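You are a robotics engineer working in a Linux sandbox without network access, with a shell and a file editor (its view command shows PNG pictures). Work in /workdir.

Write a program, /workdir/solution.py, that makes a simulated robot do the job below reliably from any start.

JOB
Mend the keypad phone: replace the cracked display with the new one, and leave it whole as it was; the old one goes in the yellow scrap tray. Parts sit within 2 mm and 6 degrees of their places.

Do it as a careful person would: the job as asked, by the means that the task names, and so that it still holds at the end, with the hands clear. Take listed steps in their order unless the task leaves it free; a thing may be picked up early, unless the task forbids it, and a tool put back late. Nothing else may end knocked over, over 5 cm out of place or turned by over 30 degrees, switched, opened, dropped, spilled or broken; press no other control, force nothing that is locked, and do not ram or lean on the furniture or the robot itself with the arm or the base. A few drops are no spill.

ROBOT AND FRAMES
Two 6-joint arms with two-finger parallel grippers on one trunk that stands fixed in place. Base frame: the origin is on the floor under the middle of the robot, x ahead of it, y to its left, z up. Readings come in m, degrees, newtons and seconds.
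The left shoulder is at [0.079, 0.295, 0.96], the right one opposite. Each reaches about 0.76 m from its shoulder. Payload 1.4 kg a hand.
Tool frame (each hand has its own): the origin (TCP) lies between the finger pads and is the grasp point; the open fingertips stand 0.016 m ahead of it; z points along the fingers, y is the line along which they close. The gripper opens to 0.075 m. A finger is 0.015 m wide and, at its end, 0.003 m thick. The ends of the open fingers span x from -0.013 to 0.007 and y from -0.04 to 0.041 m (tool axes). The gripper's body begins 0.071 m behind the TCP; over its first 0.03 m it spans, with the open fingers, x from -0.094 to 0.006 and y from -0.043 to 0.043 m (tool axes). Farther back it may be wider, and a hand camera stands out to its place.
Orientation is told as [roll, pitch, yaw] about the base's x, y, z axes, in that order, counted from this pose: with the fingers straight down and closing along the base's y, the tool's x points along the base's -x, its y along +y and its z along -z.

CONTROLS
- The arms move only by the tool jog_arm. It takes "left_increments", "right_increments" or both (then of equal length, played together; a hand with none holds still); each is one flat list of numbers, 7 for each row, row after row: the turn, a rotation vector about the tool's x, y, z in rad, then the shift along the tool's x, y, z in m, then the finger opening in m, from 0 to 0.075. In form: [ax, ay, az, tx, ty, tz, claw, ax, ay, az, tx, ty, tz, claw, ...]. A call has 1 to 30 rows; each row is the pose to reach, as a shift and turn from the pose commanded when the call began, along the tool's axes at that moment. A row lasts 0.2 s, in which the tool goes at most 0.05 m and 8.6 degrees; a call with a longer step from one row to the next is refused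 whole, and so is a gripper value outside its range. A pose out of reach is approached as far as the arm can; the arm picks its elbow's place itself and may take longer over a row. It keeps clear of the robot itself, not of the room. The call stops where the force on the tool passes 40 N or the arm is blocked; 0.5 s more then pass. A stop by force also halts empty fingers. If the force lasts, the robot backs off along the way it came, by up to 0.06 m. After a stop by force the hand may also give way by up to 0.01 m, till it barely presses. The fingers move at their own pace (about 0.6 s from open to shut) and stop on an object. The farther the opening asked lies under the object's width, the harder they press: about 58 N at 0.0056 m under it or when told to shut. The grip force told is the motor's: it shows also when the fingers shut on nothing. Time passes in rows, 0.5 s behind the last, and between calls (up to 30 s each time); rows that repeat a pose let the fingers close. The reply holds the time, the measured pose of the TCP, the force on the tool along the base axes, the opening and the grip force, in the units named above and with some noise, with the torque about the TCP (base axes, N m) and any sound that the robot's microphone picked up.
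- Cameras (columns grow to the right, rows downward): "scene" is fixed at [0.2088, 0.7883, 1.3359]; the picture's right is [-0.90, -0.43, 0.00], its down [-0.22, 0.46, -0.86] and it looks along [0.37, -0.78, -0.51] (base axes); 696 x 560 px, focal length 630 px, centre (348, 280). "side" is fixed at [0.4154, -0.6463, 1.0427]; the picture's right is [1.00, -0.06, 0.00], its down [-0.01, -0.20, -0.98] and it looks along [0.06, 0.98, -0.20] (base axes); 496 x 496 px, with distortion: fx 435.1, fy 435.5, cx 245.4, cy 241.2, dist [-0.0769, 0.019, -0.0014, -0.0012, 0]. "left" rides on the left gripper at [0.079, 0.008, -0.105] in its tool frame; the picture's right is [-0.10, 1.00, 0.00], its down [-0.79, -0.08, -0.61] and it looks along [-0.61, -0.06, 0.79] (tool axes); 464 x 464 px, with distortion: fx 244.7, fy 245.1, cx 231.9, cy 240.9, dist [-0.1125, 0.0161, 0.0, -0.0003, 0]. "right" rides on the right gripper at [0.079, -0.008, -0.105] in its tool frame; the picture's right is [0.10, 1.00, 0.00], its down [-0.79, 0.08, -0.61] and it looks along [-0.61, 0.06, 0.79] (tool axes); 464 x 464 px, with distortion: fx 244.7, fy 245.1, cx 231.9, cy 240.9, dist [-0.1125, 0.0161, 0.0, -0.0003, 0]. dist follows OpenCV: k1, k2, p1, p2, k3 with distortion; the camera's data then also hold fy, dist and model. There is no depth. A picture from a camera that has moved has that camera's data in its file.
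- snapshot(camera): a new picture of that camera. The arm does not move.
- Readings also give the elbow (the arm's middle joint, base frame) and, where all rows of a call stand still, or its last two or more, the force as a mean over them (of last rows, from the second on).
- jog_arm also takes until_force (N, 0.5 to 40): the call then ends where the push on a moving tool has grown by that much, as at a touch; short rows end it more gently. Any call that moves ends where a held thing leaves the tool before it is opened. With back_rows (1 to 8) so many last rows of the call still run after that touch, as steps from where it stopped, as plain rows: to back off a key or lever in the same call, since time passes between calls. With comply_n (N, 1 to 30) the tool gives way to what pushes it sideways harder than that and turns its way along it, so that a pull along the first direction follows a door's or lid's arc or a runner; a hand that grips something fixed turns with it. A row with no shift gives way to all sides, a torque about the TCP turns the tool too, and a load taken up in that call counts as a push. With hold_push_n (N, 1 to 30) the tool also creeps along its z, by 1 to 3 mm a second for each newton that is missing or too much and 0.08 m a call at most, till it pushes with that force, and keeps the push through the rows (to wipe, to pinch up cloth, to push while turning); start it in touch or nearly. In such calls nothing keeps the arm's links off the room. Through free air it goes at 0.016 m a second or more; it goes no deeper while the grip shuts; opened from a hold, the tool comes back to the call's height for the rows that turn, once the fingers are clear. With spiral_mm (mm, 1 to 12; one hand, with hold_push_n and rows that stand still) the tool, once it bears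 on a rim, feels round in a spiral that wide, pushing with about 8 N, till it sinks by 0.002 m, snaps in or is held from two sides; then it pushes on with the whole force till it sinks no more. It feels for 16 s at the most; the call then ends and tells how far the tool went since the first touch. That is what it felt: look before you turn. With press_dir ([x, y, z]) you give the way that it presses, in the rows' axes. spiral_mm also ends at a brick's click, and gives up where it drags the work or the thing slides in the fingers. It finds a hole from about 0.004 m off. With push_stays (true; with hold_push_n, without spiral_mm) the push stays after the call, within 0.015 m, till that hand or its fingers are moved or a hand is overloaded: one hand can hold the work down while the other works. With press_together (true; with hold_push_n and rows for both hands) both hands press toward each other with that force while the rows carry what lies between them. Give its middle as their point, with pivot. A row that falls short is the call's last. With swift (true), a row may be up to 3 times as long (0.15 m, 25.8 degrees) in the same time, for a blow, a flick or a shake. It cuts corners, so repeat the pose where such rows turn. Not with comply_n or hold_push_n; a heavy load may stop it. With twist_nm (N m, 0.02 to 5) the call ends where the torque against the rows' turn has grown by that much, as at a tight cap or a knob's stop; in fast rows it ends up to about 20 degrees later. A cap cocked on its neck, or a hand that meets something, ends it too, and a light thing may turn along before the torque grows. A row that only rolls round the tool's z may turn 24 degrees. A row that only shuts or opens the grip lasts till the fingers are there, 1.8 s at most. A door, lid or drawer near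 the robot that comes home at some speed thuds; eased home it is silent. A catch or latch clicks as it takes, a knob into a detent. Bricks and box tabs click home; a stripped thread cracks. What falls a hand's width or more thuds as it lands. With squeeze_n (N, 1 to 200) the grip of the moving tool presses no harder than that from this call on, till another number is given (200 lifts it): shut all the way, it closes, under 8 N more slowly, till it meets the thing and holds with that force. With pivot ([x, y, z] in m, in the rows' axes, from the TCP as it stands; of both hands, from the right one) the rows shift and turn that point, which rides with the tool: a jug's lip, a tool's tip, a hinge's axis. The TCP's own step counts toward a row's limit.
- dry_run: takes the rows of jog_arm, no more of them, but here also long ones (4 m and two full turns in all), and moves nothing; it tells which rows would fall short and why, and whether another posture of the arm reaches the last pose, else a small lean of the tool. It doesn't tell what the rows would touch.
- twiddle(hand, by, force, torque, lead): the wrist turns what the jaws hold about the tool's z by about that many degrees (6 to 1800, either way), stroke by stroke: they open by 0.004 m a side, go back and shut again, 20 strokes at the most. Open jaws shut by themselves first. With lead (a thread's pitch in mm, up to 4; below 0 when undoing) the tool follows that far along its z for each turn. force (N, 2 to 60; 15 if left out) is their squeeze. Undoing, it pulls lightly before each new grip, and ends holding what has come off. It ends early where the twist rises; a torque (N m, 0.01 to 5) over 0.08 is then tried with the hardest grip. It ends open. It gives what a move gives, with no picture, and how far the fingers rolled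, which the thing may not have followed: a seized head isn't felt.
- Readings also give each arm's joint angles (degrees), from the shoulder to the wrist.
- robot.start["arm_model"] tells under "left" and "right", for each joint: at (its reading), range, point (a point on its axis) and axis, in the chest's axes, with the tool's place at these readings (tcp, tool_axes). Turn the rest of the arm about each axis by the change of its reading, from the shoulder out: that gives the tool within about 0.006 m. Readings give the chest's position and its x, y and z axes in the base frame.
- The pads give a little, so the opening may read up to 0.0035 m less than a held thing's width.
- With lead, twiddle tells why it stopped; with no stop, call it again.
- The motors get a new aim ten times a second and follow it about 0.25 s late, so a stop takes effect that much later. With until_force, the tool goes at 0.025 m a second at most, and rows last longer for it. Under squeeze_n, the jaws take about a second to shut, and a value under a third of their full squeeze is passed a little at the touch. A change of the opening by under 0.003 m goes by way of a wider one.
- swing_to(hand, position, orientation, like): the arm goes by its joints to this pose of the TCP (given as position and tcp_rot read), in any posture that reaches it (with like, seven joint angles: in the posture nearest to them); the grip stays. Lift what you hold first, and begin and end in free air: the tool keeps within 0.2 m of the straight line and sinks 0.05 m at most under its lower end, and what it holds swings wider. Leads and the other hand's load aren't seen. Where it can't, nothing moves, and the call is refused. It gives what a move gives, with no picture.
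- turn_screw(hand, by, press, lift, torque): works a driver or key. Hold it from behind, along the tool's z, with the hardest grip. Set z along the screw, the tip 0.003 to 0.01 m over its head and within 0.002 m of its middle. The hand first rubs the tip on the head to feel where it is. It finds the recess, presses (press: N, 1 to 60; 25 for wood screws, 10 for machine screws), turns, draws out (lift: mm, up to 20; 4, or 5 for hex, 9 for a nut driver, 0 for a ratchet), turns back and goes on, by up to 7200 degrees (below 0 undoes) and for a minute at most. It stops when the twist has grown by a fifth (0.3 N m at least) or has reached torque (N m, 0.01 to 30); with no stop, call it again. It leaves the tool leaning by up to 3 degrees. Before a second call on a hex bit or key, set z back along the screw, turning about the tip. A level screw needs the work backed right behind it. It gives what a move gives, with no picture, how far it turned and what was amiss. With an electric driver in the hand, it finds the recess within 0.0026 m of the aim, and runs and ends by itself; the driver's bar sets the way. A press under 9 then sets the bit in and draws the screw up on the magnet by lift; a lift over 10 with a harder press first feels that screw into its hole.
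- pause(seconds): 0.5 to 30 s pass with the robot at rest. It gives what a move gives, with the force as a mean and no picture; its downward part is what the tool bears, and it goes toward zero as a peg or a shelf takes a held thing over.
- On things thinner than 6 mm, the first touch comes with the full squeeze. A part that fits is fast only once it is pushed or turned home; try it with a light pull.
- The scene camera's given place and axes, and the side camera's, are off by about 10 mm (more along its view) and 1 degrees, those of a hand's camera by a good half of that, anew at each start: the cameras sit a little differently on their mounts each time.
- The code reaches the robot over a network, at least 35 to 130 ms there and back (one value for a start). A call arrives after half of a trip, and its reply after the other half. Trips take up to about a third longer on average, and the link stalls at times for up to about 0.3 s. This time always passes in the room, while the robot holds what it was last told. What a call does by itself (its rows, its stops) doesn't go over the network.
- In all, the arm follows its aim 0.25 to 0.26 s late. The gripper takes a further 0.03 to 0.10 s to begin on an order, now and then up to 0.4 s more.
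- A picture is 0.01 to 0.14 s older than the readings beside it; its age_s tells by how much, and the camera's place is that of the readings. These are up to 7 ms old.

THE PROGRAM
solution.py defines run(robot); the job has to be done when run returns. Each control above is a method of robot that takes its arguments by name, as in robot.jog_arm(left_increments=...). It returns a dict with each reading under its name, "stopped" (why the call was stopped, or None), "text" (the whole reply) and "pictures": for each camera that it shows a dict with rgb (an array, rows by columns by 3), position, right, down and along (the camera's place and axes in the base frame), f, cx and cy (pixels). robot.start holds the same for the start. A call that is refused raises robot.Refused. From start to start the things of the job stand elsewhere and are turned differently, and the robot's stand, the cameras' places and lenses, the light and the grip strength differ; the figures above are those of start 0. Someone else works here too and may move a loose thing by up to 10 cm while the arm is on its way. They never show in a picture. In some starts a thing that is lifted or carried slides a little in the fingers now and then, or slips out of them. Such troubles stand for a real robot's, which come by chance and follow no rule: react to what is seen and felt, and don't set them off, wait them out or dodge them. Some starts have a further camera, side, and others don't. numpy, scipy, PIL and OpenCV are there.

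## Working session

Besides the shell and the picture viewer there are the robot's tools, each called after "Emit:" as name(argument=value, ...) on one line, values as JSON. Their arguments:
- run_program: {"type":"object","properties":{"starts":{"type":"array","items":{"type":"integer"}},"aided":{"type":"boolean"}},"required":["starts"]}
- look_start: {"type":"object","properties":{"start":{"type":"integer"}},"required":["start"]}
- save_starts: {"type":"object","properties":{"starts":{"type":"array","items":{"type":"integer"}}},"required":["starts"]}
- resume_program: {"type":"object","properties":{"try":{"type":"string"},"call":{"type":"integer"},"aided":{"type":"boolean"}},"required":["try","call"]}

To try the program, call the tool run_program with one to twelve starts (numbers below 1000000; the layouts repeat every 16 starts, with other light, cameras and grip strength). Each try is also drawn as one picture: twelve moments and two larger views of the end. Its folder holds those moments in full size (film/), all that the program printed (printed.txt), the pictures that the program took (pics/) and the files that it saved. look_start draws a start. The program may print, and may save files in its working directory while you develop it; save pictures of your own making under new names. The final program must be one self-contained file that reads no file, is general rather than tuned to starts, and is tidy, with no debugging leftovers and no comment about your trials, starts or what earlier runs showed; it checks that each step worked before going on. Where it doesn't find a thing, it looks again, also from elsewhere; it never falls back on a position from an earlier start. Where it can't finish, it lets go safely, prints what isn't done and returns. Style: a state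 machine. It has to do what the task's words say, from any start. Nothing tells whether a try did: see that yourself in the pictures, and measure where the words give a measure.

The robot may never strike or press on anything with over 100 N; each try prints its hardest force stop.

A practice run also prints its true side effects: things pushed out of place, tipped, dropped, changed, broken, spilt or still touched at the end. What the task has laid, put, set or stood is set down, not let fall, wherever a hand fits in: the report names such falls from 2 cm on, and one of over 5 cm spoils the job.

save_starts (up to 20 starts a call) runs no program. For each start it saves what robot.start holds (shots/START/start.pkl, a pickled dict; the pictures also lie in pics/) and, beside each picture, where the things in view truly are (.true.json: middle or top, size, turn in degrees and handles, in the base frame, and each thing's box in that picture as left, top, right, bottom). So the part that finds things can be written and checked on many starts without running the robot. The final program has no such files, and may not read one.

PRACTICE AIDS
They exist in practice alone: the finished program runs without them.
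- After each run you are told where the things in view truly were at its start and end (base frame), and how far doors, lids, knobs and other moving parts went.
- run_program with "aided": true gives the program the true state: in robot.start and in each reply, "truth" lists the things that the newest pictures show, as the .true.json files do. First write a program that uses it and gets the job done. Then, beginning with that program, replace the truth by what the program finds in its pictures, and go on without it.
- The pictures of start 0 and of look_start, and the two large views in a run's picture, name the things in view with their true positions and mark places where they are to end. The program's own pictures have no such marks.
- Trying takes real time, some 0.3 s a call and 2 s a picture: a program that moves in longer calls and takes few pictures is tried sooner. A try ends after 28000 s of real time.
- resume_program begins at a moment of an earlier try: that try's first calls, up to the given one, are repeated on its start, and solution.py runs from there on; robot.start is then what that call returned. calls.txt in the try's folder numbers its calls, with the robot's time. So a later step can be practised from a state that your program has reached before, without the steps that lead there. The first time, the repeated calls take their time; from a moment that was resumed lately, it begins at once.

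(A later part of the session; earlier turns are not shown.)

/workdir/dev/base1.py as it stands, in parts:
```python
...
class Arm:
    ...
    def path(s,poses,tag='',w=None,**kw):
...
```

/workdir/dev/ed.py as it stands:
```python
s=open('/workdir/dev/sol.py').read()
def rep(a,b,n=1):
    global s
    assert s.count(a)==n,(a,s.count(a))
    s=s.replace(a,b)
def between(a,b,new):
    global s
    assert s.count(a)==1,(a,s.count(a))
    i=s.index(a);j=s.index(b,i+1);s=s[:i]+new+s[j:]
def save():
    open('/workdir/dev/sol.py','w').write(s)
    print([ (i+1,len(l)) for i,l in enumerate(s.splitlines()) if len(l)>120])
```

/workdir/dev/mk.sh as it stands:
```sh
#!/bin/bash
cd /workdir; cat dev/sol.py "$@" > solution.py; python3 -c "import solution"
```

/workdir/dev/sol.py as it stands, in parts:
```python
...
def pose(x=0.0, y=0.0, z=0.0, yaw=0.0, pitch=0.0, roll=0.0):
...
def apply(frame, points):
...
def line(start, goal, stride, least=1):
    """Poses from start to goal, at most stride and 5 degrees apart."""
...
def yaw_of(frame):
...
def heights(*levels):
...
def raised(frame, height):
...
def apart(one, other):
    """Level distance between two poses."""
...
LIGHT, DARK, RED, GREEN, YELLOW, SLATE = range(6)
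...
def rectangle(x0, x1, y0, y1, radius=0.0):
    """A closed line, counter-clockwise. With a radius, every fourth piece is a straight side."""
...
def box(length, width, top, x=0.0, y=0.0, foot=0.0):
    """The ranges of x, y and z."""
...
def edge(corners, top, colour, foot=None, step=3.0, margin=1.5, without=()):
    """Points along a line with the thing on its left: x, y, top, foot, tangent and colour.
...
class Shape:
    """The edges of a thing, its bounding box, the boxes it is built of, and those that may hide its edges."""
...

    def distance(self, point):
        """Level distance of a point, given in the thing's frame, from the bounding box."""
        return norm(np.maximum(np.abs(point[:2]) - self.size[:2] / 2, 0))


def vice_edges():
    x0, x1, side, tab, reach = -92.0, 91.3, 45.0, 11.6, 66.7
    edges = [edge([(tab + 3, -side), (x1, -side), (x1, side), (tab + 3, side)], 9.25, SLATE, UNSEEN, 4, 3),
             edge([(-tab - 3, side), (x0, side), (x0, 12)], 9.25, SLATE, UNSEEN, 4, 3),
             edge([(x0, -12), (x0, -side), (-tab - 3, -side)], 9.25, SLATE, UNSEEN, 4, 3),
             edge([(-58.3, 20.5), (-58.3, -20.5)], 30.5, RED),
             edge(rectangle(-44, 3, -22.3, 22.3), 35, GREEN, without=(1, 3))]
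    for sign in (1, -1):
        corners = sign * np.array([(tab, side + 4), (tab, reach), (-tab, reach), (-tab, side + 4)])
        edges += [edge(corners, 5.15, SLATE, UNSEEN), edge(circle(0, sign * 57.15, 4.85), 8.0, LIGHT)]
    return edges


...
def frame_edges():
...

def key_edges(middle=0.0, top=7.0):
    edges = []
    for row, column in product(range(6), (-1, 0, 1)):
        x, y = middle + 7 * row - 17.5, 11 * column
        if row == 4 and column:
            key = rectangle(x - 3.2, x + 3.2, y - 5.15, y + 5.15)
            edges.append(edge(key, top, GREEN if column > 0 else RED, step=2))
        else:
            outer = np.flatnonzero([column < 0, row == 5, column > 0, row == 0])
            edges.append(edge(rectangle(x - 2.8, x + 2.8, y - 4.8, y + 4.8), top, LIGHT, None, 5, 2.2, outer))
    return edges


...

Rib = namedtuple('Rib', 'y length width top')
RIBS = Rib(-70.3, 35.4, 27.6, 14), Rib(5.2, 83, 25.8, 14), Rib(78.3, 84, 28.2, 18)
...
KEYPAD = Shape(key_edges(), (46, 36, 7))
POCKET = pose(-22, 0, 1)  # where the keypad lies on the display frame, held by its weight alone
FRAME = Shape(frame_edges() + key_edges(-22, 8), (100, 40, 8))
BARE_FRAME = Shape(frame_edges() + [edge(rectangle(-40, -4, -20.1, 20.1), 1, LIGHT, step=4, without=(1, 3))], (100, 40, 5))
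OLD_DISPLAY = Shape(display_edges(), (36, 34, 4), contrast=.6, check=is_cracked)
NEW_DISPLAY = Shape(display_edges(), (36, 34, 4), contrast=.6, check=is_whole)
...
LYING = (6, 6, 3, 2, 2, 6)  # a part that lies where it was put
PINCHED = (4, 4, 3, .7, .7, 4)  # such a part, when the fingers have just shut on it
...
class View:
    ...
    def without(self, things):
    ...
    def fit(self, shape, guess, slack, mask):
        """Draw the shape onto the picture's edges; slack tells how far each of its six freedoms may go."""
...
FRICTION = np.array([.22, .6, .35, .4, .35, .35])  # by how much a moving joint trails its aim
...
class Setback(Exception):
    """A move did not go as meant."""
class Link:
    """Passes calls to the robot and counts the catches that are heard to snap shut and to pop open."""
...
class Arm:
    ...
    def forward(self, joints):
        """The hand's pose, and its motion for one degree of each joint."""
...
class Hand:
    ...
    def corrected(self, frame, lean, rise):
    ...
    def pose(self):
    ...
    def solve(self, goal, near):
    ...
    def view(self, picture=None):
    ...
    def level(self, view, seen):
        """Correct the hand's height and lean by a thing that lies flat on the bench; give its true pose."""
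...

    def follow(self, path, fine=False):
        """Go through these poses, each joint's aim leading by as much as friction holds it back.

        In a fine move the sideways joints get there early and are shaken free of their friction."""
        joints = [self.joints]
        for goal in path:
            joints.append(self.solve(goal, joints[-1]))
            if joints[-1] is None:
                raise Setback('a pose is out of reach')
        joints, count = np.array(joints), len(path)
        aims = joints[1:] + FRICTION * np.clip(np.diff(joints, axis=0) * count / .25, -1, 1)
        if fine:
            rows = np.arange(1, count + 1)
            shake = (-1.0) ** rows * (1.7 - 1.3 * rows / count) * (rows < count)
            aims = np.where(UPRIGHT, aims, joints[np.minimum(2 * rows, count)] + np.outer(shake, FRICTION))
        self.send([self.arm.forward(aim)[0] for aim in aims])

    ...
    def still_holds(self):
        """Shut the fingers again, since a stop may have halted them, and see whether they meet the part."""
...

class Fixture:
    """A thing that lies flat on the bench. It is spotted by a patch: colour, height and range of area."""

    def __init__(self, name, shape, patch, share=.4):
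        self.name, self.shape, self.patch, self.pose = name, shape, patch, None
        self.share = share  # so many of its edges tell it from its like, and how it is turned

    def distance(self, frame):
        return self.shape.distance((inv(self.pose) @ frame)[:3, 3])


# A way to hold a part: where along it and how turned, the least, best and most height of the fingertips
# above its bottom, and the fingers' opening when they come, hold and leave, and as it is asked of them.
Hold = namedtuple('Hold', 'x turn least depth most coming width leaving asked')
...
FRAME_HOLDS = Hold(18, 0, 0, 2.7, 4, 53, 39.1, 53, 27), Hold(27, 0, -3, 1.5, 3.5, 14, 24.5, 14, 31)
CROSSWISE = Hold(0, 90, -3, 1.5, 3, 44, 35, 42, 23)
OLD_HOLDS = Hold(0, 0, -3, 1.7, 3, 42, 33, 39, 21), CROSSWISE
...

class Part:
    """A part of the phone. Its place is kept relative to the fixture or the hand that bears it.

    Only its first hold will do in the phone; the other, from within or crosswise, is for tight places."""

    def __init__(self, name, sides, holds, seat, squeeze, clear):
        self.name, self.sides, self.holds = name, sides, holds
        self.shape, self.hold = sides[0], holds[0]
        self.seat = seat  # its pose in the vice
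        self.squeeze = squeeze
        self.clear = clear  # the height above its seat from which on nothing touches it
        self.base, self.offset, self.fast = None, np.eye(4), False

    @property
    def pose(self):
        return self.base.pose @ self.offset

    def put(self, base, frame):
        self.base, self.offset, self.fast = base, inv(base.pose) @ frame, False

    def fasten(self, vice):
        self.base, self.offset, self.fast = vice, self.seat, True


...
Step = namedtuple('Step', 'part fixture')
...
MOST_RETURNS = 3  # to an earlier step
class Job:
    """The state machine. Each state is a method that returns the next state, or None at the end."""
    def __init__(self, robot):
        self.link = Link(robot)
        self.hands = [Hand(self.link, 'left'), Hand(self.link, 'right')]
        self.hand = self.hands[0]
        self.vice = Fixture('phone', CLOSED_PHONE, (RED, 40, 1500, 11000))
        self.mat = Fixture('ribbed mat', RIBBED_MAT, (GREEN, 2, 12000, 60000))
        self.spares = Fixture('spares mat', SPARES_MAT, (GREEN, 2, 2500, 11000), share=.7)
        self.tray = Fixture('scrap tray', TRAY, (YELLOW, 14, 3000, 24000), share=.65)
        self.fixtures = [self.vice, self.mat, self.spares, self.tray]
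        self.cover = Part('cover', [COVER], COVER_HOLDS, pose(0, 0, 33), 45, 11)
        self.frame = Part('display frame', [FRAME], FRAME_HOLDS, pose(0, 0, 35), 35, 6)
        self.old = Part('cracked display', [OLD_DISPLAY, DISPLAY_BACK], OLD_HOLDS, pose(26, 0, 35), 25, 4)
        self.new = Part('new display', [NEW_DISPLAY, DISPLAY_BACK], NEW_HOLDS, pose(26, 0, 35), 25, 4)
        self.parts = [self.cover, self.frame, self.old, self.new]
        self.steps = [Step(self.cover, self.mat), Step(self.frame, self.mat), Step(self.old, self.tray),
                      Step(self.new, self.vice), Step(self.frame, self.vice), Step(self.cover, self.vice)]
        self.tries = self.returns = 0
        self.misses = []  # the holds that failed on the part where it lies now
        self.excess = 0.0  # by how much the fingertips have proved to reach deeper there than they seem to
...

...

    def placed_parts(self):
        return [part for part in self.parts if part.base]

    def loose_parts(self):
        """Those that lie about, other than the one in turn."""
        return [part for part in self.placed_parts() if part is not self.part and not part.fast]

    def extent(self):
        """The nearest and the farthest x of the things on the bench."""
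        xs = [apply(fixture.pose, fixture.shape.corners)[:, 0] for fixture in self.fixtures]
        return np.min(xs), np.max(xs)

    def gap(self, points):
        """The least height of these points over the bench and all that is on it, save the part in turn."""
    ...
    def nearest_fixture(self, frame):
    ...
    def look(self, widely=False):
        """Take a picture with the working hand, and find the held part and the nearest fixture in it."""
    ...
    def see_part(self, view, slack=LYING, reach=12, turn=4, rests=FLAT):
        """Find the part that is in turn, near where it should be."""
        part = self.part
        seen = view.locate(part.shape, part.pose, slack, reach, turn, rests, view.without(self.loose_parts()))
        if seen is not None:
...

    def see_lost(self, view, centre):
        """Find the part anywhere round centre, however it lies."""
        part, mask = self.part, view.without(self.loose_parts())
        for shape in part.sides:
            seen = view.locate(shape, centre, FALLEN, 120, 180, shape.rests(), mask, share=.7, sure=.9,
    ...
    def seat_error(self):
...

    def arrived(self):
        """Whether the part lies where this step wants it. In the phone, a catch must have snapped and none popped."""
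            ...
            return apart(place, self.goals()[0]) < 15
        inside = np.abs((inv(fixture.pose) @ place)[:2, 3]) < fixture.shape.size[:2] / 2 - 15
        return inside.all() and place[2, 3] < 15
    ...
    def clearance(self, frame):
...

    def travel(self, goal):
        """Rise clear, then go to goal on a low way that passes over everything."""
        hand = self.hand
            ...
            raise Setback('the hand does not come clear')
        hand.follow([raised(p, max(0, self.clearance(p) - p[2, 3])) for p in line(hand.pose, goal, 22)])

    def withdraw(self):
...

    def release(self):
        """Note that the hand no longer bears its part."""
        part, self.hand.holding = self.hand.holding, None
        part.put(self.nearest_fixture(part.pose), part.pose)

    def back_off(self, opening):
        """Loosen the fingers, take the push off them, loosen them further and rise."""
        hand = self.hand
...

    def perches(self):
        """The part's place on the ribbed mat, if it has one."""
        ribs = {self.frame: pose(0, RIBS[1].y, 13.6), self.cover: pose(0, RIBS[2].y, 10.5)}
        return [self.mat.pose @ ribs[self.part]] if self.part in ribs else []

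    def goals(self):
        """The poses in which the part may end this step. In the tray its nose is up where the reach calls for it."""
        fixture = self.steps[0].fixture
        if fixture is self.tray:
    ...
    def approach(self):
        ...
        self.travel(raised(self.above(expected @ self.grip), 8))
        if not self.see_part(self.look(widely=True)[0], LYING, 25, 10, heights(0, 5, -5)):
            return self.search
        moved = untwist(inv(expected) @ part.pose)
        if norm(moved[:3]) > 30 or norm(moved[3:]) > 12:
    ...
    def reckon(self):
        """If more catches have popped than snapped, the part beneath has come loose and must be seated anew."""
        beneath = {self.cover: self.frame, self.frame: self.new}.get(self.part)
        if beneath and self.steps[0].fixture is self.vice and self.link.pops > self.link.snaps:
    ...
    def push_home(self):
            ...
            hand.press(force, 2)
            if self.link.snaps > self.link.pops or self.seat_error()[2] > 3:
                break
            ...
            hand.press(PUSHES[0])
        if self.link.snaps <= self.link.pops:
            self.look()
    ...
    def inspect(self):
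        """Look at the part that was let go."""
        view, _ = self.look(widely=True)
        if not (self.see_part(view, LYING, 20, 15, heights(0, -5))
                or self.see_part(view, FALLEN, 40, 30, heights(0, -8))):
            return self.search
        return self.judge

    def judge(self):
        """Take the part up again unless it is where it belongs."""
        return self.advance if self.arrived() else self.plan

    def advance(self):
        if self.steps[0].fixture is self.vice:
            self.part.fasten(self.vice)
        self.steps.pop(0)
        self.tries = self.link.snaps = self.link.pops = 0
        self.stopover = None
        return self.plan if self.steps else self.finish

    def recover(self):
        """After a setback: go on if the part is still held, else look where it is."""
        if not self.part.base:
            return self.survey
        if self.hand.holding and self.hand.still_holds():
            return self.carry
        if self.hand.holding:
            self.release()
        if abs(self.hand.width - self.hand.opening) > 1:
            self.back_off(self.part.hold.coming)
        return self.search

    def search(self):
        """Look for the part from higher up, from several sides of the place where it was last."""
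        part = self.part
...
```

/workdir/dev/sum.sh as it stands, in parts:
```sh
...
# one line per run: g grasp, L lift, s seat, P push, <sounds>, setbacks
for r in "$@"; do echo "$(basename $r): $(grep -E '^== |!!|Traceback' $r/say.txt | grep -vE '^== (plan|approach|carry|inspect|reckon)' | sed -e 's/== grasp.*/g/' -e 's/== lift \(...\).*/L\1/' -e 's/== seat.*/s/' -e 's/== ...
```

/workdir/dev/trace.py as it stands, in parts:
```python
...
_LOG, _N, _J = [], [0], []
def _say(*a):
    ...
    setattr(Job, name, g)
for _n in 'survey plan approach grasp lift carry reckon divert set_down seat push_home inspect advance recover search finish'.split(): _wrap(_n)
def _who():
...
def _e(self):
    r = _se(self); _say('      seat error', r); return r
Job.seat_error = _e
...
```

```bash
cd /workdir; python3 - <<'EOF'
import sys; sys.path.insert(0,'dev')
from ed import *
# shapes
rep('''def key_edges(middle=0.0, top=7.0):
''','''def plate_edges():
    """The sides of the display frame's thin end, which show where the keypad is off."""
    return [edge(rectangle(-40, -4, -20.1, 20.1), 1, LIGHT, step=4, without=(1, 3))]


def key_edges(middle=0.0, top=7.0):
''')
between('''BARE_FRAME = Shape(''','OLD_DISPLAY =','''BARE_FRAME = Shape(frame_edges() + plate_edges(), (100, 40, 5))
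''')
rep('''Rib = namedtuple(''','''def bears_keypad(view, frame):
    """With the keypad out of its pocket, the keys and the display frame do not fit the picture as one."""
    seen = view.fit(FRAME, frame, PINCHED, view.mask)
    return seen.matched > .88 * seen.shown


Rib = namedtuple(''')
between('''    def distance(self, point):''','def vice_edges','''
''')
# arm
between('''    def follow(self, path, fine=False):''','''        aims = joints[1:] + FRICTION''','''    def course(self, path):
        """The joint angles now and at each of these poses, or None if one is out of reach."""
        joints = [self.joints]
        for goal in path:
            joints.append(self.solve(goal, joints[-1]))
            if joints[-1] is None:
                return None
        return np.array(joints)

    def arc(self, goal):
        """Poses on the way to goal along which all joints turn evenly."""
        start, end = self.joints, self.solve(goal, self.arm.zero)
        if end is None:
            raise Setback('a pose is out of reach')
        course = np.linspace(start, end, int(np.abs(end - start).max() / 3) + 2)[1:]
        return [self.corrected(self.arm.forward(joints)[0], self.lean, self.rise) for joints in course]

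    def follow(self, path, fine=False):
        """Go through these poses, each joint's aim leading by as much as friction holds it back.

        In a fine move the sideways joints get there early and are shaken free of their friction."""
        joints, count = self.course(path), len(path)
        if joints is None:
            raise Setback('a pose is out of reach')
''')
rep('''        hand.follow([raised(p, max(0, self.clearance(p) - p[2, 3])) for p in line(hand.pose, goal, 22)])
''','''        way = self.kept_clear(line(hand.pose, goal, 22))
        hand.follow(self.kept_clear(hand.arc(goal)) if hand.course(way) is None else way)
''')
rep('''    def travel(self, goal):
''','''    def kept_clear(self, path):
        return [raised(frame, max(0, self.clearance(frame) - frame[2, 3])) for frame in path]

    def travel(self, goal):
''')
# things
between('''class Fixture:''','# A way to hold a part','''class Thing:
    """Has a name, a shape and, once it is found, a pose."""

    def distance(self, frame):
        """Level distance of a pose from the thing's bounding box."""
        point = (inv(self.pose) @ frame)[:2, 3]
        return norm(np.maximum(np.abs(point) - self.shape.size[:2] / 2, 0))


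class Fixture(Thing):
    """A thing that lies flat on the bench. It is spotted by a patch: colour, height and range of area."""

    def __init__(self, name, shape, patch, share=.4):
        self.name, self.shape, self.patch, self.pose = name, shape, patch, None
        self.share = share  # so many of its edges tell it from its like, and how it is turned


''')
rep('''CROSSWISE = Hold(''','''KEYPAD_HOLDS = Hold(0, 0, 0, 2.6, 4.8, 50, 35, 46, 23), Hold(0, 90, 0, 3, 4.8, 55, 45, 53, 33)
CROSSWISE = Hold(''')
rep('class Part:','class Part(Thing):')
rep('''    def __init__(self, name, sides, holds, seat, squeeze, clear):
        self.name, self.sides, self.holds = name, sides, holds
        self.shape, self.hold = sides[0], holds[0]
''','''    def __init__(self, name, looks, holds, seat, squeeze, clear, catches=1):
        self.name, self.looks, self.holds, self.catches = name, looks, holds, catches
        self.shape, self.hold = looks[0], holds[0]
''')
rep('for shape in part.sides:','for shape in part.looks:')
rep('''        self.frame = Part('display frame', [FRAME], FRAME_HOLDS, pose(0, 0, 35), 35, 6)
''','''        self.frame = Part('display frame', [FRAME, BARE_FRAME], FRAME_HOLDS, pose(0, 0, 35), 35, 6)
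        self.keypad = Part('keypad', [KEYPAD], KEYPAD_HOLDS, self.frame.seat @ POCKET, 25, 5, catches=0)
''')
rep('self.parts = [self.cover, self.frame, self.old, self.new]','self.parts = [self.cover, self.keypad, self.frame, self.old, self.new]')
rep('''    def placed_parts(self):
''','''    def placed_parts(self):
        """The keypad has no place of its own while it lies in its pocket."""
''')
rep('''        return [part for part in self.placed_parts() if part is not self.part and not part.fast]

''','''        return [part for part in self.placed_parts() if part is not self.part and not part.fast]

    def part_mask(self, view):
        """Hides the other loose parts, save the display frame, on which the keypad may lie."""
        hidden = [part for part in self.loose_parts() if (self.part, part) != (self.keypad, self.frame)]
        return view.without(hidden)

''')
rep("rests, view.without(self.loose_parts()))","rests, self.part_mask(view))")
rep("part, mask = self.part, view.without(self.loose_parts())","part, mask = self.part, self.part_mask(view)")
between('''    def arrived(self):''','''        inside = np.abs(''','''    def caught(self):
        """Whether the part's catch, if it has one, was heard to take, and all that popped to take again."""
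        return self.link.snaps >= self.link.pops + self.part.catches

    def arrived(self):
        """Whether the part lies where this step wants it. In the phone, no catch may have popped on its way in."""
        fixture, place = self.steps[0].fixture, self.part.pose
        if fixture is self.vice:
            limits = (2, 2, 3.5, 4, 4, 4) if self.part.catches else (1.2, 1.2, 2.5, 3, 3, 2)
            return self.caught() and not self.link.pops and (np.abs(self.seat_error()) < limits).all()
        if fixture is self.mat:
            return any(apart(place, perch) < 15 for perch in self.perches())
''')
rep("if self.link.snaps > self.link.pops or self.seat_error()[2] > 3:","if self.caught() or self.seat_error()[2] > 3:")
rep("if self.link.snaps <= self.link.pops:","if not self.caught():")
between('''    def release(self):''','''    def back_off(''','''    def release(self):
        """Note that the hand no longer bears its part, which then settles level."""
        part, self.hand.holding = self.hand.holding, None
        lowest = apply(part.pose, part.shape.corners)[:, 2].min()
        part.put(self.nearest_fixture(part.pose), pose(*part.pose[:2, 3], lowest, yaw_of(part.pose)))

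''')
between('''    def perches(self):''','''    def goals(self):''','''    def perches(self):
        """The part's free places on the ribbed mat, if it has any."""
        spots = {self.cover: [(0, RIBS[2].y, 10.5)], self.frame: [(0, RIBS[1].y, 13.6)],
                 self.keypad: product((-78, 78), (-75, 0), [2])}.get(self.part, ())
        places = (self.mat.pose @ pose(*spot) for spot in spots)
        return [place for place in places if all(part.distance(place) > 30 for part in self.loose_parts())]

''')
rep('''        if not self.see_part(self.look(widely=True)[0], LYING, 25, 10, heights(0, 5, -5)):
            return self.search
''','''        view, _ = self.look(widely=True)
        if not self.see_part(view, LYING, 25, 10, heights(0, 5, -5)):
            return self.search
        if part.shape is FRAME and not bears_keypad(view, part.pose):
            return self.fetch_keypad
''')
rep("beneath = {self.cover: self.frame, self.frame: self.new}.get(self.part)","beneath = {self.cover: self.frame, self.keypad: self.frame, self.frame: self.new}.get(self.part)")
between('''    def judge(self):''','''    def recover(self):''','''    def judge(self):
        """Take the part up again unless it is where it belongs."""
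        if self.part.shape is BARE_FRAME and not self.keypad.base:
            return self.fetch_keypad
        return self.advance if self.arrived() else self.plan

    def fetch_keypad(self):
        """The keypad has left its pocket: park it, and put it back when the display frame is seated."""
        self.frame.shape = BARE_FRAME
        self.keypad.put(self.frame.base, self.frame.pose @ POCKET)
        self.steps.insert(self.steps.index(Step(self.frame, self.vice)) + 1, Step(self.keypad, self.vice))
        self.steps.insert(0, Step(self.keypad, self.mat))
        self.tries, self.stopover = 0, None
        return self.inspect

    def advance(self):
        part, fixture = self.steps.pop(0)
        if fixture is self.vice and part is self.keypad:
            self.keypad.base, self.frame.shape = None, FRAME
        elif fixture is self.vice:
            part.fasten(self.vice)
        self.tries = self.link.snaps = self.link.pops = 0
        self.stopover = None
        return self.plan if self.steps else self.finish

''')
rep('''        """After a setback: go on if the part is still held, else look where it is."""
''','''        """After a setback: go on if the part is still held, now and then with a new grip, else look where it is."""
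''')
rep('''        if self.hand.holding and self.hand.still_holds():
            return self.carry
''','''        if self.hand.holding and self.hand.still_holds():
            return self.carry if self.tries % 4 else self.divert
''')
save()
EOF
grep -n "shape.distance\|\.sides" dev/sol.py dev/trace.py; sed -n '/^class Shape/,/^def vice_edges/p' dev/sol.py | tail -12
sed -i 's/ reckon divert / reckon fetch_keypad divert /' dev/trace.py
cat > dev/split.py <<'EOF'


# ======== dev: an emulated stray keypad
_WHEN = [int(np.random.default_rng().choice([5, 2]))]
_bk = bears_keypad
def bears_keypad(view, frame):
    if _WHEN and len(_J[0].steps) == _WHEN[0]:
        _WHEN.pop(); return False
    return _bk(view, frame)
EOF
dev/mk.sh dev/trace.py dev/split.py; cd dev; python3 t3.py 0 5 9 13 | cut -c1-200
```

```text
[]
            enter, leave = cuts.min(2).max(1), cuts.max(2).min(1)
            shown &= ~((leave > enter) & (enter > 0))
        return points[shown], self.edges[shown, 4:7], self.edges[shown, 7].astype(int)

    def rests(self):
        """The ways a fallen thing may lie: flat at some height, or with one side propped up."""
        propped = [pose(z=4 + rise / 2, **{turn: sign * np.degrees(np.arcsin(rise / side))})
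                   for rise in (12, 23, 32) for turn, side in zip(('pitch', 'roll'), self.size) for sign in (1, -1)]
        return heights(0, 13, 35, 24) + propped


def vice_edges():
0 [540. 200.] [548. 462.] [448. -20.] [586. -29.] l24 l20 l16>[420.  50.]-60 r0/28 l16 l20 l24 22.8
5 [490. 100.] [548. 363.] [391. -59.] [ 594. -131.] l20 l16 l12>[370.  30.]30 r0/24 l12 l16 l20 37.6
9 [490. 150.] [429. 339.] [360.   6.] [574. -79.] l0 l4 l8>[450.  20.]-30 r0T/24 l8 l4 l0 18.7
13 [440.   0.] [451. 238.] [ 363. -222.] [ 550. -152.] l8 l12 r12/12 r12 l12 l8 3.0
```

Emit:
run_program(starts=[177,178,179,180,181,192])

```text
start 177: the program ran to its end; ended at 393 s after 272 calls; force stops 0; side effects: none; picture: runs/049_start177/film.png
truly, at the start (base frame, m): rubber keypad middle [0.468, 0.2, 0.78], turned -90.0 degrees; new display middle [0.38, 0.077, 0.756], turned -109.0 degrees; red front cover middle [0.49, 0.2, 0.777], turned -90.0 degrees; cracked display middle [0.516, 0.2, 0.777], turned -90.0 degrees; yellow scrap tray top [0.542, 0.03, 0.744], turned -105.0 degrees; green spares mat middle [0.38, 0.077, 0.747], turned -109.0 degrees; green ribbed mat middle [0.435, 0.454, 0.749], turned -104.0 degrees; yellow scrap tray middle [0.542, 0.03, 0.754], turned -105.0 degrees
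truly, at the end (base frame, m): rubber keypad middle [0.468, 0.2, 0.78], turned -90.0 degrees; new display middle [0.516, 0.2, 0.777], turned -90.0 degrees; steel display frame middle [0.49, 0.2, 0.777], turned -90.0 degrees; red front cover middle [0.49, 0.2, 0.777], turned -90.0 degrees; cracked display middle [0.533, 0.038, 0.746], turned -121.0 degrees; yellow scrap tray top [0.541, 0.031, 0.744], turned -105.0 degrees; green ribbed mat middle [0.435, 0.454, 0.749], turned -104.0 degrees; green spares mat middle [0.38, 0.077, 0.747], turned -109.0 degrees

start 178: the program ran to its end; ended at 424 s after 283 calls; force stops 0; side effects: none; picture: runs/049_start178/film.png
truly, at the start (base frame, m): rubber keypad middle [0.368, 0.1, 0.78], turned -90.0 degrees; new display middle [0.263, -0.047, 0.756], turned -112.0 degrees; steel display frame middle [0.39, 0.1, 0.777], turned -90.0 degrees; red front cover middle [0.39, 0.1, 0.777], turned -90.0 degrees; cracked display middle [0.416, 0.1, 0.777], turned -90.0 degrees; yellow scrap tray top [0.439, -0.085, 0.744], turned -89.0 degrees; green spares mat middle [0.263, -0.047, 0.747], turned -112.0 degrees; green ribbed mat middle [0.352, 0.355, 0.749], turned -115.0 degrees; yellow scrap tray middle [0.439, -0.085, 0.754], turned -89.0 degrees; keypad phone leaflet middle [0.682, 0.116, 0.873], turned -87.0 degrees
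truly, at the end (base frame, m): rubber keypad middle [0.368, 0.1, 0.78], turned -90.0 degrees; new display middle [0.416, 0.1, 0.777], turned -90.0 degrees; steel display frame middle [0.39, 0.1, 0.777], turned -90.0 degrees; red front cover middle [0.39, 0.1, 0.777], turned -90.0 degrees; cracked display middle [0.433, -0.077, 0.746], turned -140.0 degrees; yellow scrap tray top [0.439, -0.085, 0.744], turned -89.0 degrees; green ribbed mat middle [0.352, 0.355, 0.749], turned -115.0 degrees; green spares mat middle [0.263, -0.047, 0.747], turned -112.0 degrees; yellow scrap tray middle [0.439, -0.085, 0.754], turned -89.0 degrees

start 179: the program ran to its end; ended at 296 s after 206 calls; force stops 0; side effects: none; picture: runs/049_start179/film.png
truly, at the start (base frame, m): rubber keypad middle [0.418, 0.2, 0.78], turned -90.0 degrees; new display middle [0.35, -0.022, 0.756], turned -69.0 degrees; steel display frame middle [0.44, 0.2, 0.777], turned -90.0 degrees; red front cover middle [0.44, 0.2, 0.777], turned -90.0 degrees; cracked display middle [0.466, 0.2, 0.777], turned -90.0 degrees; yellow scrap tray top [0.492, -0.028, 0.744], turned -109.0 degrees; green spares mat middle [0.35, -0.022, 0.747], turned -69.0 degrees; green ribbed mat middle [0.383, 0.407, 0.749], turned -78.0 degrees; yellow scrap tray middle [0.492, -0.028, 0.754], turned -109.0 degrees
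truly, at the end (base frame, m): rubber keypad middle [0.418, 0.2, 0.78], turned -90.0 degrees; new display middle [0.466, 0.2, 0.777], turned -90.0 degrees; steel display frame middle [0.44, 0.2, 0.777], turned -90.0 degrees; red front cover middle [0.44, 0.2, 0.777], turned -90.0 degrees; cracked display middle [0.484, -0.02, 0.746], turned -130.0 degrees; yellow scrap tray top [0.492, -0.028, 0.744], turned -109.0 degrees; green ribbed mat middle [0.383, 0.407, 0.749], turned -78.0 degrees; green spares mat middle [0.35, -0.022, 0.747], turned -69.0 degrees; yellow scrap tray middle [0.492, -0.028, 0.754], turned -109.0 degrees

start 180: the program ran to its end; ended at 418 s after 267 calls; force stops 0; side effects: none; picture: runs/049_start180/film.png
truly, at the start (base frame, m): rubber keypad middle [0.468, 0.05, 0.78], turned -90.0 degrees; new display middle [0.405, -0.108, 0.756], turned -91.0 degrees; red front cover middle [0.49, 0.05, 0.777], turned -90.0 degrees; cracked display middle [0.516, 0.05, 0.777], turned -90.0 degrees; yellow scrap tray top [0.525, -0.113, 0.744], turned -90.0 degrees; green spares mat middle [0.405, -0.108, 0.747], turned -91.0 degrees; green ribbed mat middle [0.434, 0.28, 0.749], turned -115.0 degrees; yellow scrap tray middle [0.525, -0.113, 0.754], turned -90.0 degrees
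truly, at the end (base frame, m): rubber keypad middle [0.468, 0.05, 0.78], turned -90.0 degrees; new display middle [0.516, 0.05, 0.777], turned -90.0 degrees; steel display frame middle [0.49, 0.05, 0.777], turned -90.0 degrees; red front cover middle [0.49, 0.05, 0.777], turned -90.0 degrees; cracked display middle [0.516, -0.105, 0.746], turned -135.0 degrees; yellow scrap tray top [0.522, -0.109, 0.744], turned -91.0 degrees; green ribbed mat middle [0.434, 0.28, 0.749], turned -115.0 degrees; green spares mat middle [0.405, -0.108, 0.747], turned -91.0 degrees; yellow scrap tray middle [0.522, -0.109, 0.754], turned -91.0 degrees

start 181: the program ran to its end; ended at 747 s after 446 calls; force stops 0; side effects: none; picture: runs/049_start181/film.png
truly, at the start (base frame, m): rubber keypad middle [0.468, 0.1, 0.78], turned -90.0 degrees; new display middle [0.391, -0.059, 0.756], turned -81.0 degrees; steel display frame middle [0.49, 0.1, 0.777], turned -90.0 degrees; red front cover middle [0.49, 0.1, 0.777], turned -90.0 degrees; cracked display middle [0.516, 0.1, 0.777], turned -90.0 degrees; yellow scrap tray top [0.594, -0.131, 0.744], turned -72.0 degrees; green spares mat middle [0.391, -0.059, 0.747], turned -81.0 degrees; green ribbed mat middle [0.548, 0.363, 0.749], turned -104.0 degrees; yellow scrap tray middle [0.594, -0.131, 0.754], turned -72.0 degrees
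truly, at the end (base frame, m): rubber keypad middle [0.468, 0.1, 0.78], turned -90.0 degrees; new display middle [0.516, 0.1, 0.777], turned -90.0 degrees; steel display frame middle [0.49, 0.1, 0.777], turned -90.0 degrees; red front cover middle [0.49, 0.1, 0.777], turned -90.0 degrees; cracked display middle [0.583, -0.137, 0.746], turned -70.0 degrees; yellow scrap tray top [0.593, -0.132, 0.744], turned -73.0 degrees; green ribbed mat middle [0.548, 0.363, 0.749], turned -104.0 degrees; green spares mat middle [0.391, -0.059, 0.747], turned -81.0 degrees; yellow scrap tray middle [0.593, -0.132, 0.754], turned -73.0 degrees

start 192: the program ran to its end; ended at 491 s after 301 calls; force stops 0; side effects: none; picture: runs/049_start192/film.png
truly, at the start (base frame, m): rubber keypad middle [0.518, 0.2, 0.78], turned -90.0 degrees; new display middle [0.448, -0.021, 0.756], turned -63.0 degrees; steel display frame middle [0.54, 0.2, 0.777], turned -90.0 degrees; red front cover middle [0.54, 0.2, 0.777], turned -90.0 degrees; cracked display middle [0.566, 0.2, 0.777], turned -90.0 degrees; yellow scrap tray top [0.586, -0.029, 0.744], turned -81.0 degrees; green spares mat middle [0.448, -0.021, 0.747], turned -63.0 degrees; yellow scrap tray middle [0.586, -0.029, 0.754], turned -81.0 degrees; green ribbed mat middle [0.548, 0.462, 0.749], turned -89.0 degrees
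truly, at the end (base frame, m): rubber keypad middle [0.518, 0.2, 0.78], turned -90.0 degrees; new display middle [0.566, 0.2, 0.777], turned -90.0 degrees; steel display frame middle [0.54, 0.2, 0.777], turned -90.0 degrees; red front cover middle [0.54, 0.2, 0.777], turned -90.0 degrees; cracked display middle [0.577, -0.035, 0.746], turned -62.0 degrees; yellow scrap tray top [0.585, -0.029, 0.744], turned -81.0 degrees; green ribbed mat middle [0.548, 0.462, 0.749], turned -89.0 degrees; green spares mat middle [0.448, -0.021, 0.747], turned -63.0 degrees
```

```bash
cd /workdir; dev/sum.sh runs/049*; grep -h "BARE_FRAME\|KEYPAD" runs/049*/say.txt | awk '{print $2,$4,$5,$6}' | awk '{split($4,a,"/"); k=$1" "$2" "$3; n[k]++; r=a[1]/a[2]; s[k]+=r; if(!(k in m)||r<m[k])m[k]=r} END{for(k in n) printf "%s n=%d mean %.2f min %.2f\n",k,n[k],s[k]/n[k],m[k]}' | sort
```

```text
049_start177:  g Lcov <pop> d | {fetch_keypad display frame} g g Lkey d {the ribbed mat is not where it was.} d {the ribbed mat is not where it was.} {divert keypad} d | g Ldis <pop> d | g Lcra <pop> d | g Lnew s P <snap> | g g Ldis s P <snap> | g g Lkey s P | g Lcov s P <snap> | END 
049_start178:  g Lcov <pop> d | {fetch_keypad display frame} g Lkey d {the ribbed mat is not where it was.} d {the ribbed mat is not where it was.} d {the ribbed mat is not where it was.} {divert keypad} d | g Ldis <pop> d | g Lcra <pop> d | g Lnew s P <snap> | g Ldis s P <snap> <pop> g <snap> Ldis <pop> s P <snap> | g Lkey s P g Lkey s P | g Lcov s P <snap> | END 
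049_start179:  g Lcov <pop> d | {fetch_keypad display frame} g Lkey d | g Ldis <pop> d | g <pop> Lcra d | g Lnew s P <snap> | g Ldis s P <snap> | g Lkey s P | g Lcov s P <snap> | END 
049_start180:  g Lcov <pop> d | {fetch_keypad display frame} g Lkey d {the ribbed mat is not where it was.} d {the ribbed mat is not where it was.} d {the ribbed mat is not where it was.} {divert keypad} d | g Ldis <pop> d | g <pop> Lcra d | g Lnew s {the new display does not line up with its seat.} s P <snap> | g Ldis s P <snap> | g Lkey s P | g Lcov s P <snap> | END 
049_start181:  g Lcov <pop> d | g Ldis <pop> {LOST} SEARCH {FOUND  phone [1, -1, 35, -1, 0, 0]} g Ldis d | g <pop> Lcra {divert cracked display} d g Lcra d | g Lnew s P <snap> | {fetch_keypad display frame} g Lkey {divert keypad} d | g g g Ldis s P <snap> | g Lkey s P g g g Lkey s P g Lkey s P | g Lcov s P {the cover catches on its way down.} s P <pop> <snap> g g Lcov s P <snap> | END 
049_start192:  g Lcov <pop> d | g Ldis <pop> d | g <pop> Lcra d g Lcra d | g g Lnew s P <snap> | {fetch_keypad display frame} g g Lkey d | g Ldis s P {the display frame catches on its way down.} s P <snap> | g g Lkey s P | g Lcov s P <snap> | END 
BARE_FRAME 12 OK n=41 mean 0.99 min 0.94
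BARE_FRAME 15 FAIL n=5 mean 0.62 min 0.59
BARE_FRAME 15 OK n=23 mean 0.86 min 0.70
BARE_FRAME 20 OK n=11 mean 0.99 min 0.93
BARE_FRAME 25 OK n=14 mean 0.99 min 0.95
KEYPAD 12 OK n=57 mean 1.00 min 0.97
KEYPAD 15 OK n=56 mean 0.99 min 0.96
KEYPAD 20 OK n=21 mean 1.00 min 0.99
KEYPAD 25 OK n=21 mean 1.00 min 0.99
```

```bash
cd /workdir; for r in runs/049*; do echo "# $r"; awk '/== push_home keypad/{p=1} p&&/seat error|push_home.press|== (inspect|advance|plan)/{print} /== (advance|plan)/{p=0}' $r/say.txt | sed -e 's/  */ /g' -e 's/\[ /[/g' -e 's/.*push_home.press.*/press/' -e 's/seat error//' -e 's/ keypad//' | tr '\n' ' ' | sed 's/== \(plan\|advance\)/&\n/g'; done; grep -n "BARE_FRAME reach 15" runs/049*/say.txt | cut -c6-90 | sed 's/say.txt:[0-9]*: *//' | head -30
```

```text
# runs/049_start177
  [-0.6 -0.5 5.2 -0.1 0. -0.1] press == inspect   [0.6 -0. 0. 0.3 -0. -0.2] == advance
 # runs/049_start178
  [0.2 -0.6 5.8 0.5 -0.7 0. ] press == inspect   [0.1 -1.3 1.3 -1.6 -0.1 0. ] == plan
   [-1. -0.6 3.8 0.2 0.1 0.1] press == inspect   [0.2 -0. -0.3 0.2 -0.3 0.1] == advance
 # runs/049_start179
  [0. 1. 4.8 0. -0.2 -0.1] press == inspect   [0.6 0.1 -0.4 0.3 -0.2 0.1] == advance
 # runs/049_start180
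  [0.1 0.5 6.5 0.1 0. -0.2] press == inspect   [0.2 0.3 -0.2 0. -0.1 -0.2] == advance
 # runs/049_start181
  [0.8 -0.4 3.7 0.2 -0.7 0.1] press == inspect   [0.6 -0.3 2.6 0.7 0. -0. ] == plan
   [0.4 0.6 6.2 0.3 -0.2 0.3] press == inspect   [1.2 0.2 4.8 0.5 -1.1 0.1] == plan
   [-0.9 0.7 3.5 -0.8 -0. -0.3] press == inspect   [0.1 0.7 2. -0. 0.9 -0.1] == advance
 # runs/049_start192
  [0.6 -0.5 5.2 0. -0.2 -0.1] press == inspect   [0.4 0.1 -0.6 0. -0.2 -0.1] == advance
 049_start177/102 BARE_FRAME reach 15 OK 67/79 x10 d [-0.3  0.1  0.4
049_start177/104 BARE_FRAME reach 15 OK 78/79 x1 d [-0.  -0.   0.2 
049_start177/193 BARE_FRAME reach 15 OK 66/81 x7 d [-0.   0.  -0.  
049_start177/195 BARE_FRAME reach 15 OK 75/81 x1 d [-0.1 -0.   0.4 
049_start178/88 BARE_FRAME reach 15 OK 67/78 x1 d [-0.2 -0.1  0.1 -
049_start178/90 BARE_FRAME reach 15 OK 77/78 x1 d [-0.1  0.   0.2  
049_start178/166 BARE_FRAME reach 15 OK 58/78 x9 d [ 0.   0.1 -0.3 
049_start178/168 BARE_FRAME reach 15 OK 76/77 x1 d [ 0.  -0.1  0.4 
049_start178/174 BARE_FRAME reach 15 OK 72/78 x1 d [ 0.1  0.1 -0.3 
049_start178/195 BARE_FRAME reach 15 OK 71/79 x1 d [-0.2  0.   0.2 
049_start178/197 BARE_FRAME reach 15 OK 72/79 x1 d [ 0.1 -0.   0.1 
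049_start179/69 BARE_FRAME reach 15 OK 62/82 x10 d [-0.2 -0.   0.  
049_start179/71 BARE_FRAME reach 15 OK 80/82 x1 d [-0.   0.   0.1 -
049_start179/146 BARE_FRAME reach 15 OK 64/81 x10 d [-0.  -0.   0.1
049_start179/148 BARE_FRAME reach 15 OK 76/81 x1 d [-0.1  0.1  0.3 
049_start180/92 BARE_FRAME reach 15 FAIL 50/81 x9 d [-0.  -0.   0.5
049_start180/94 BARE_FRAME reach 15 OK 81/82 x1 d [-0.2 -0.   0.4  
049_start180/192 BARE_FRAME reach 15 FAIL 56/85 x10 d [-13.8  -0.1 
049_start180/194 BARE_FRAME reach 15 OK 66/83 x9 d [-0.2 -0.   0.2 
049_start181/254 BARE_FRAME reach 15 OK 63/85 x9 d [-11.8  -0.1  -1
049_start181/256 BARE_FRAME reach 15 OK 62/81 x9 d [12.   0.   1.4 
049_start181/259 BARE_FRAME reach 15 OK 81/81 x1 d [-0.2  0.  -0.  
049_start192/205 BARE_FRAME reach 15 OK 64/91 x10 d [-14.7  -0.   -
049_start192/207 BARE_FRAME reach 15 FAIL 56/90 x10 d [ 4.1  0.1  0
049_start192/210 BARE_FRAME reach 15 FAIL 55/90 x10 d [-1.   0.   0
049_start192/216 BARE_FRAME reach 15 OK 60/80 x8 d [13.8  0.1  5.5 
049_start192/220 BARE_FRAME reach 15 FAIL 47/79 x9 d [-0.1 -0.1  0.
049_start192/222 BARE_FRAME reach 15 OK 60/80 x9 d [-0.1  0.   0.1 
```

```bash
cd /workdir; python3 - <<'EOF'
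import sys; sys.path.insert(0,'dev')
from ed import *
rep("BARE_FRAME = Shape(frame_edges() + plate_edges(), (100, 40, 5))","BARE_FRAME = Shape(frame_edges() + plate_edges(), (100, 40, 5), contrast=.78)")
rep("(1.2, 1.2, 2.5, 3, 3, 2)","(1.2, 1.2, 1.8, 3, 3, 2)")
rep("self.keypad: product((-78, 78), (-75, 0), [2])}","self.keypad: [(0, RIBS[0].y, 14), *product((78, -78), (0, -75), [2])]}")
save()
EOF
cat > dev/dropf.py <<'EOF'


# ======== dev: emulated slips of the frame only, again and again
_rng = np.random.default_rng()
_ARM, _DONE = [False], set()
_sv = Job.survey
def _s2(self):
    r = _sv(self)
    self.steps[:] = [Step(self.cover, self.mat)] + [Step(self.frame, self.mat), Step(self.frame, self.vice)] * 3
    self.returns = MOST_RETURNS
    return r
Job.survey = _s2
_c2 = Link.call
def _c3(self, name, **k):
    key = next((a for a in k if a.endswith('_increments')), None)
    if name == 'jog_arm' and _ARM[0] and len(k[key]) >= 7 * 6:
        _ARM[0] = False
        rows = np.reshape(k[key], (-1, 7)).copy(); n = len(rows); i = int(_rng.integers(1, n - 1))
        rows = np.r_[rows, rows[[-1] * 6]][:i + 6]
        rows[i:i + 2, 6] += .02
        k[key] = rows.ravel().tolist()
        r = dict(_c2(self, name, **k)); r['stopped'] = 'emulated slip, left the tool'
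        _say('== DROP', i, 'of', n)
        return r
    return _c2(self, name, **k)
Link.call = _c3
_carry = Job.carry
def _k(self):
    n = sum(s.part is self.frame for s in self.steps)
    if self.part is self.frame and n not in _DONE and self.frame.shape is FRAME:
        _DONE.add(n); _ARM[0] = True
    try: return _carry(self)
    finally: _ARM[0] = False
Job.carry = _k
EOF
dev/mk.sh dev/trace.py dev/dropf.py; sed -i "s/-e '\/!!.\*stopped in\/d'/-e '\/!!.*stopped in\/d' -e '\/!!.*out of reach\/d'/" dev/sum.sh
```

```text
[]
```

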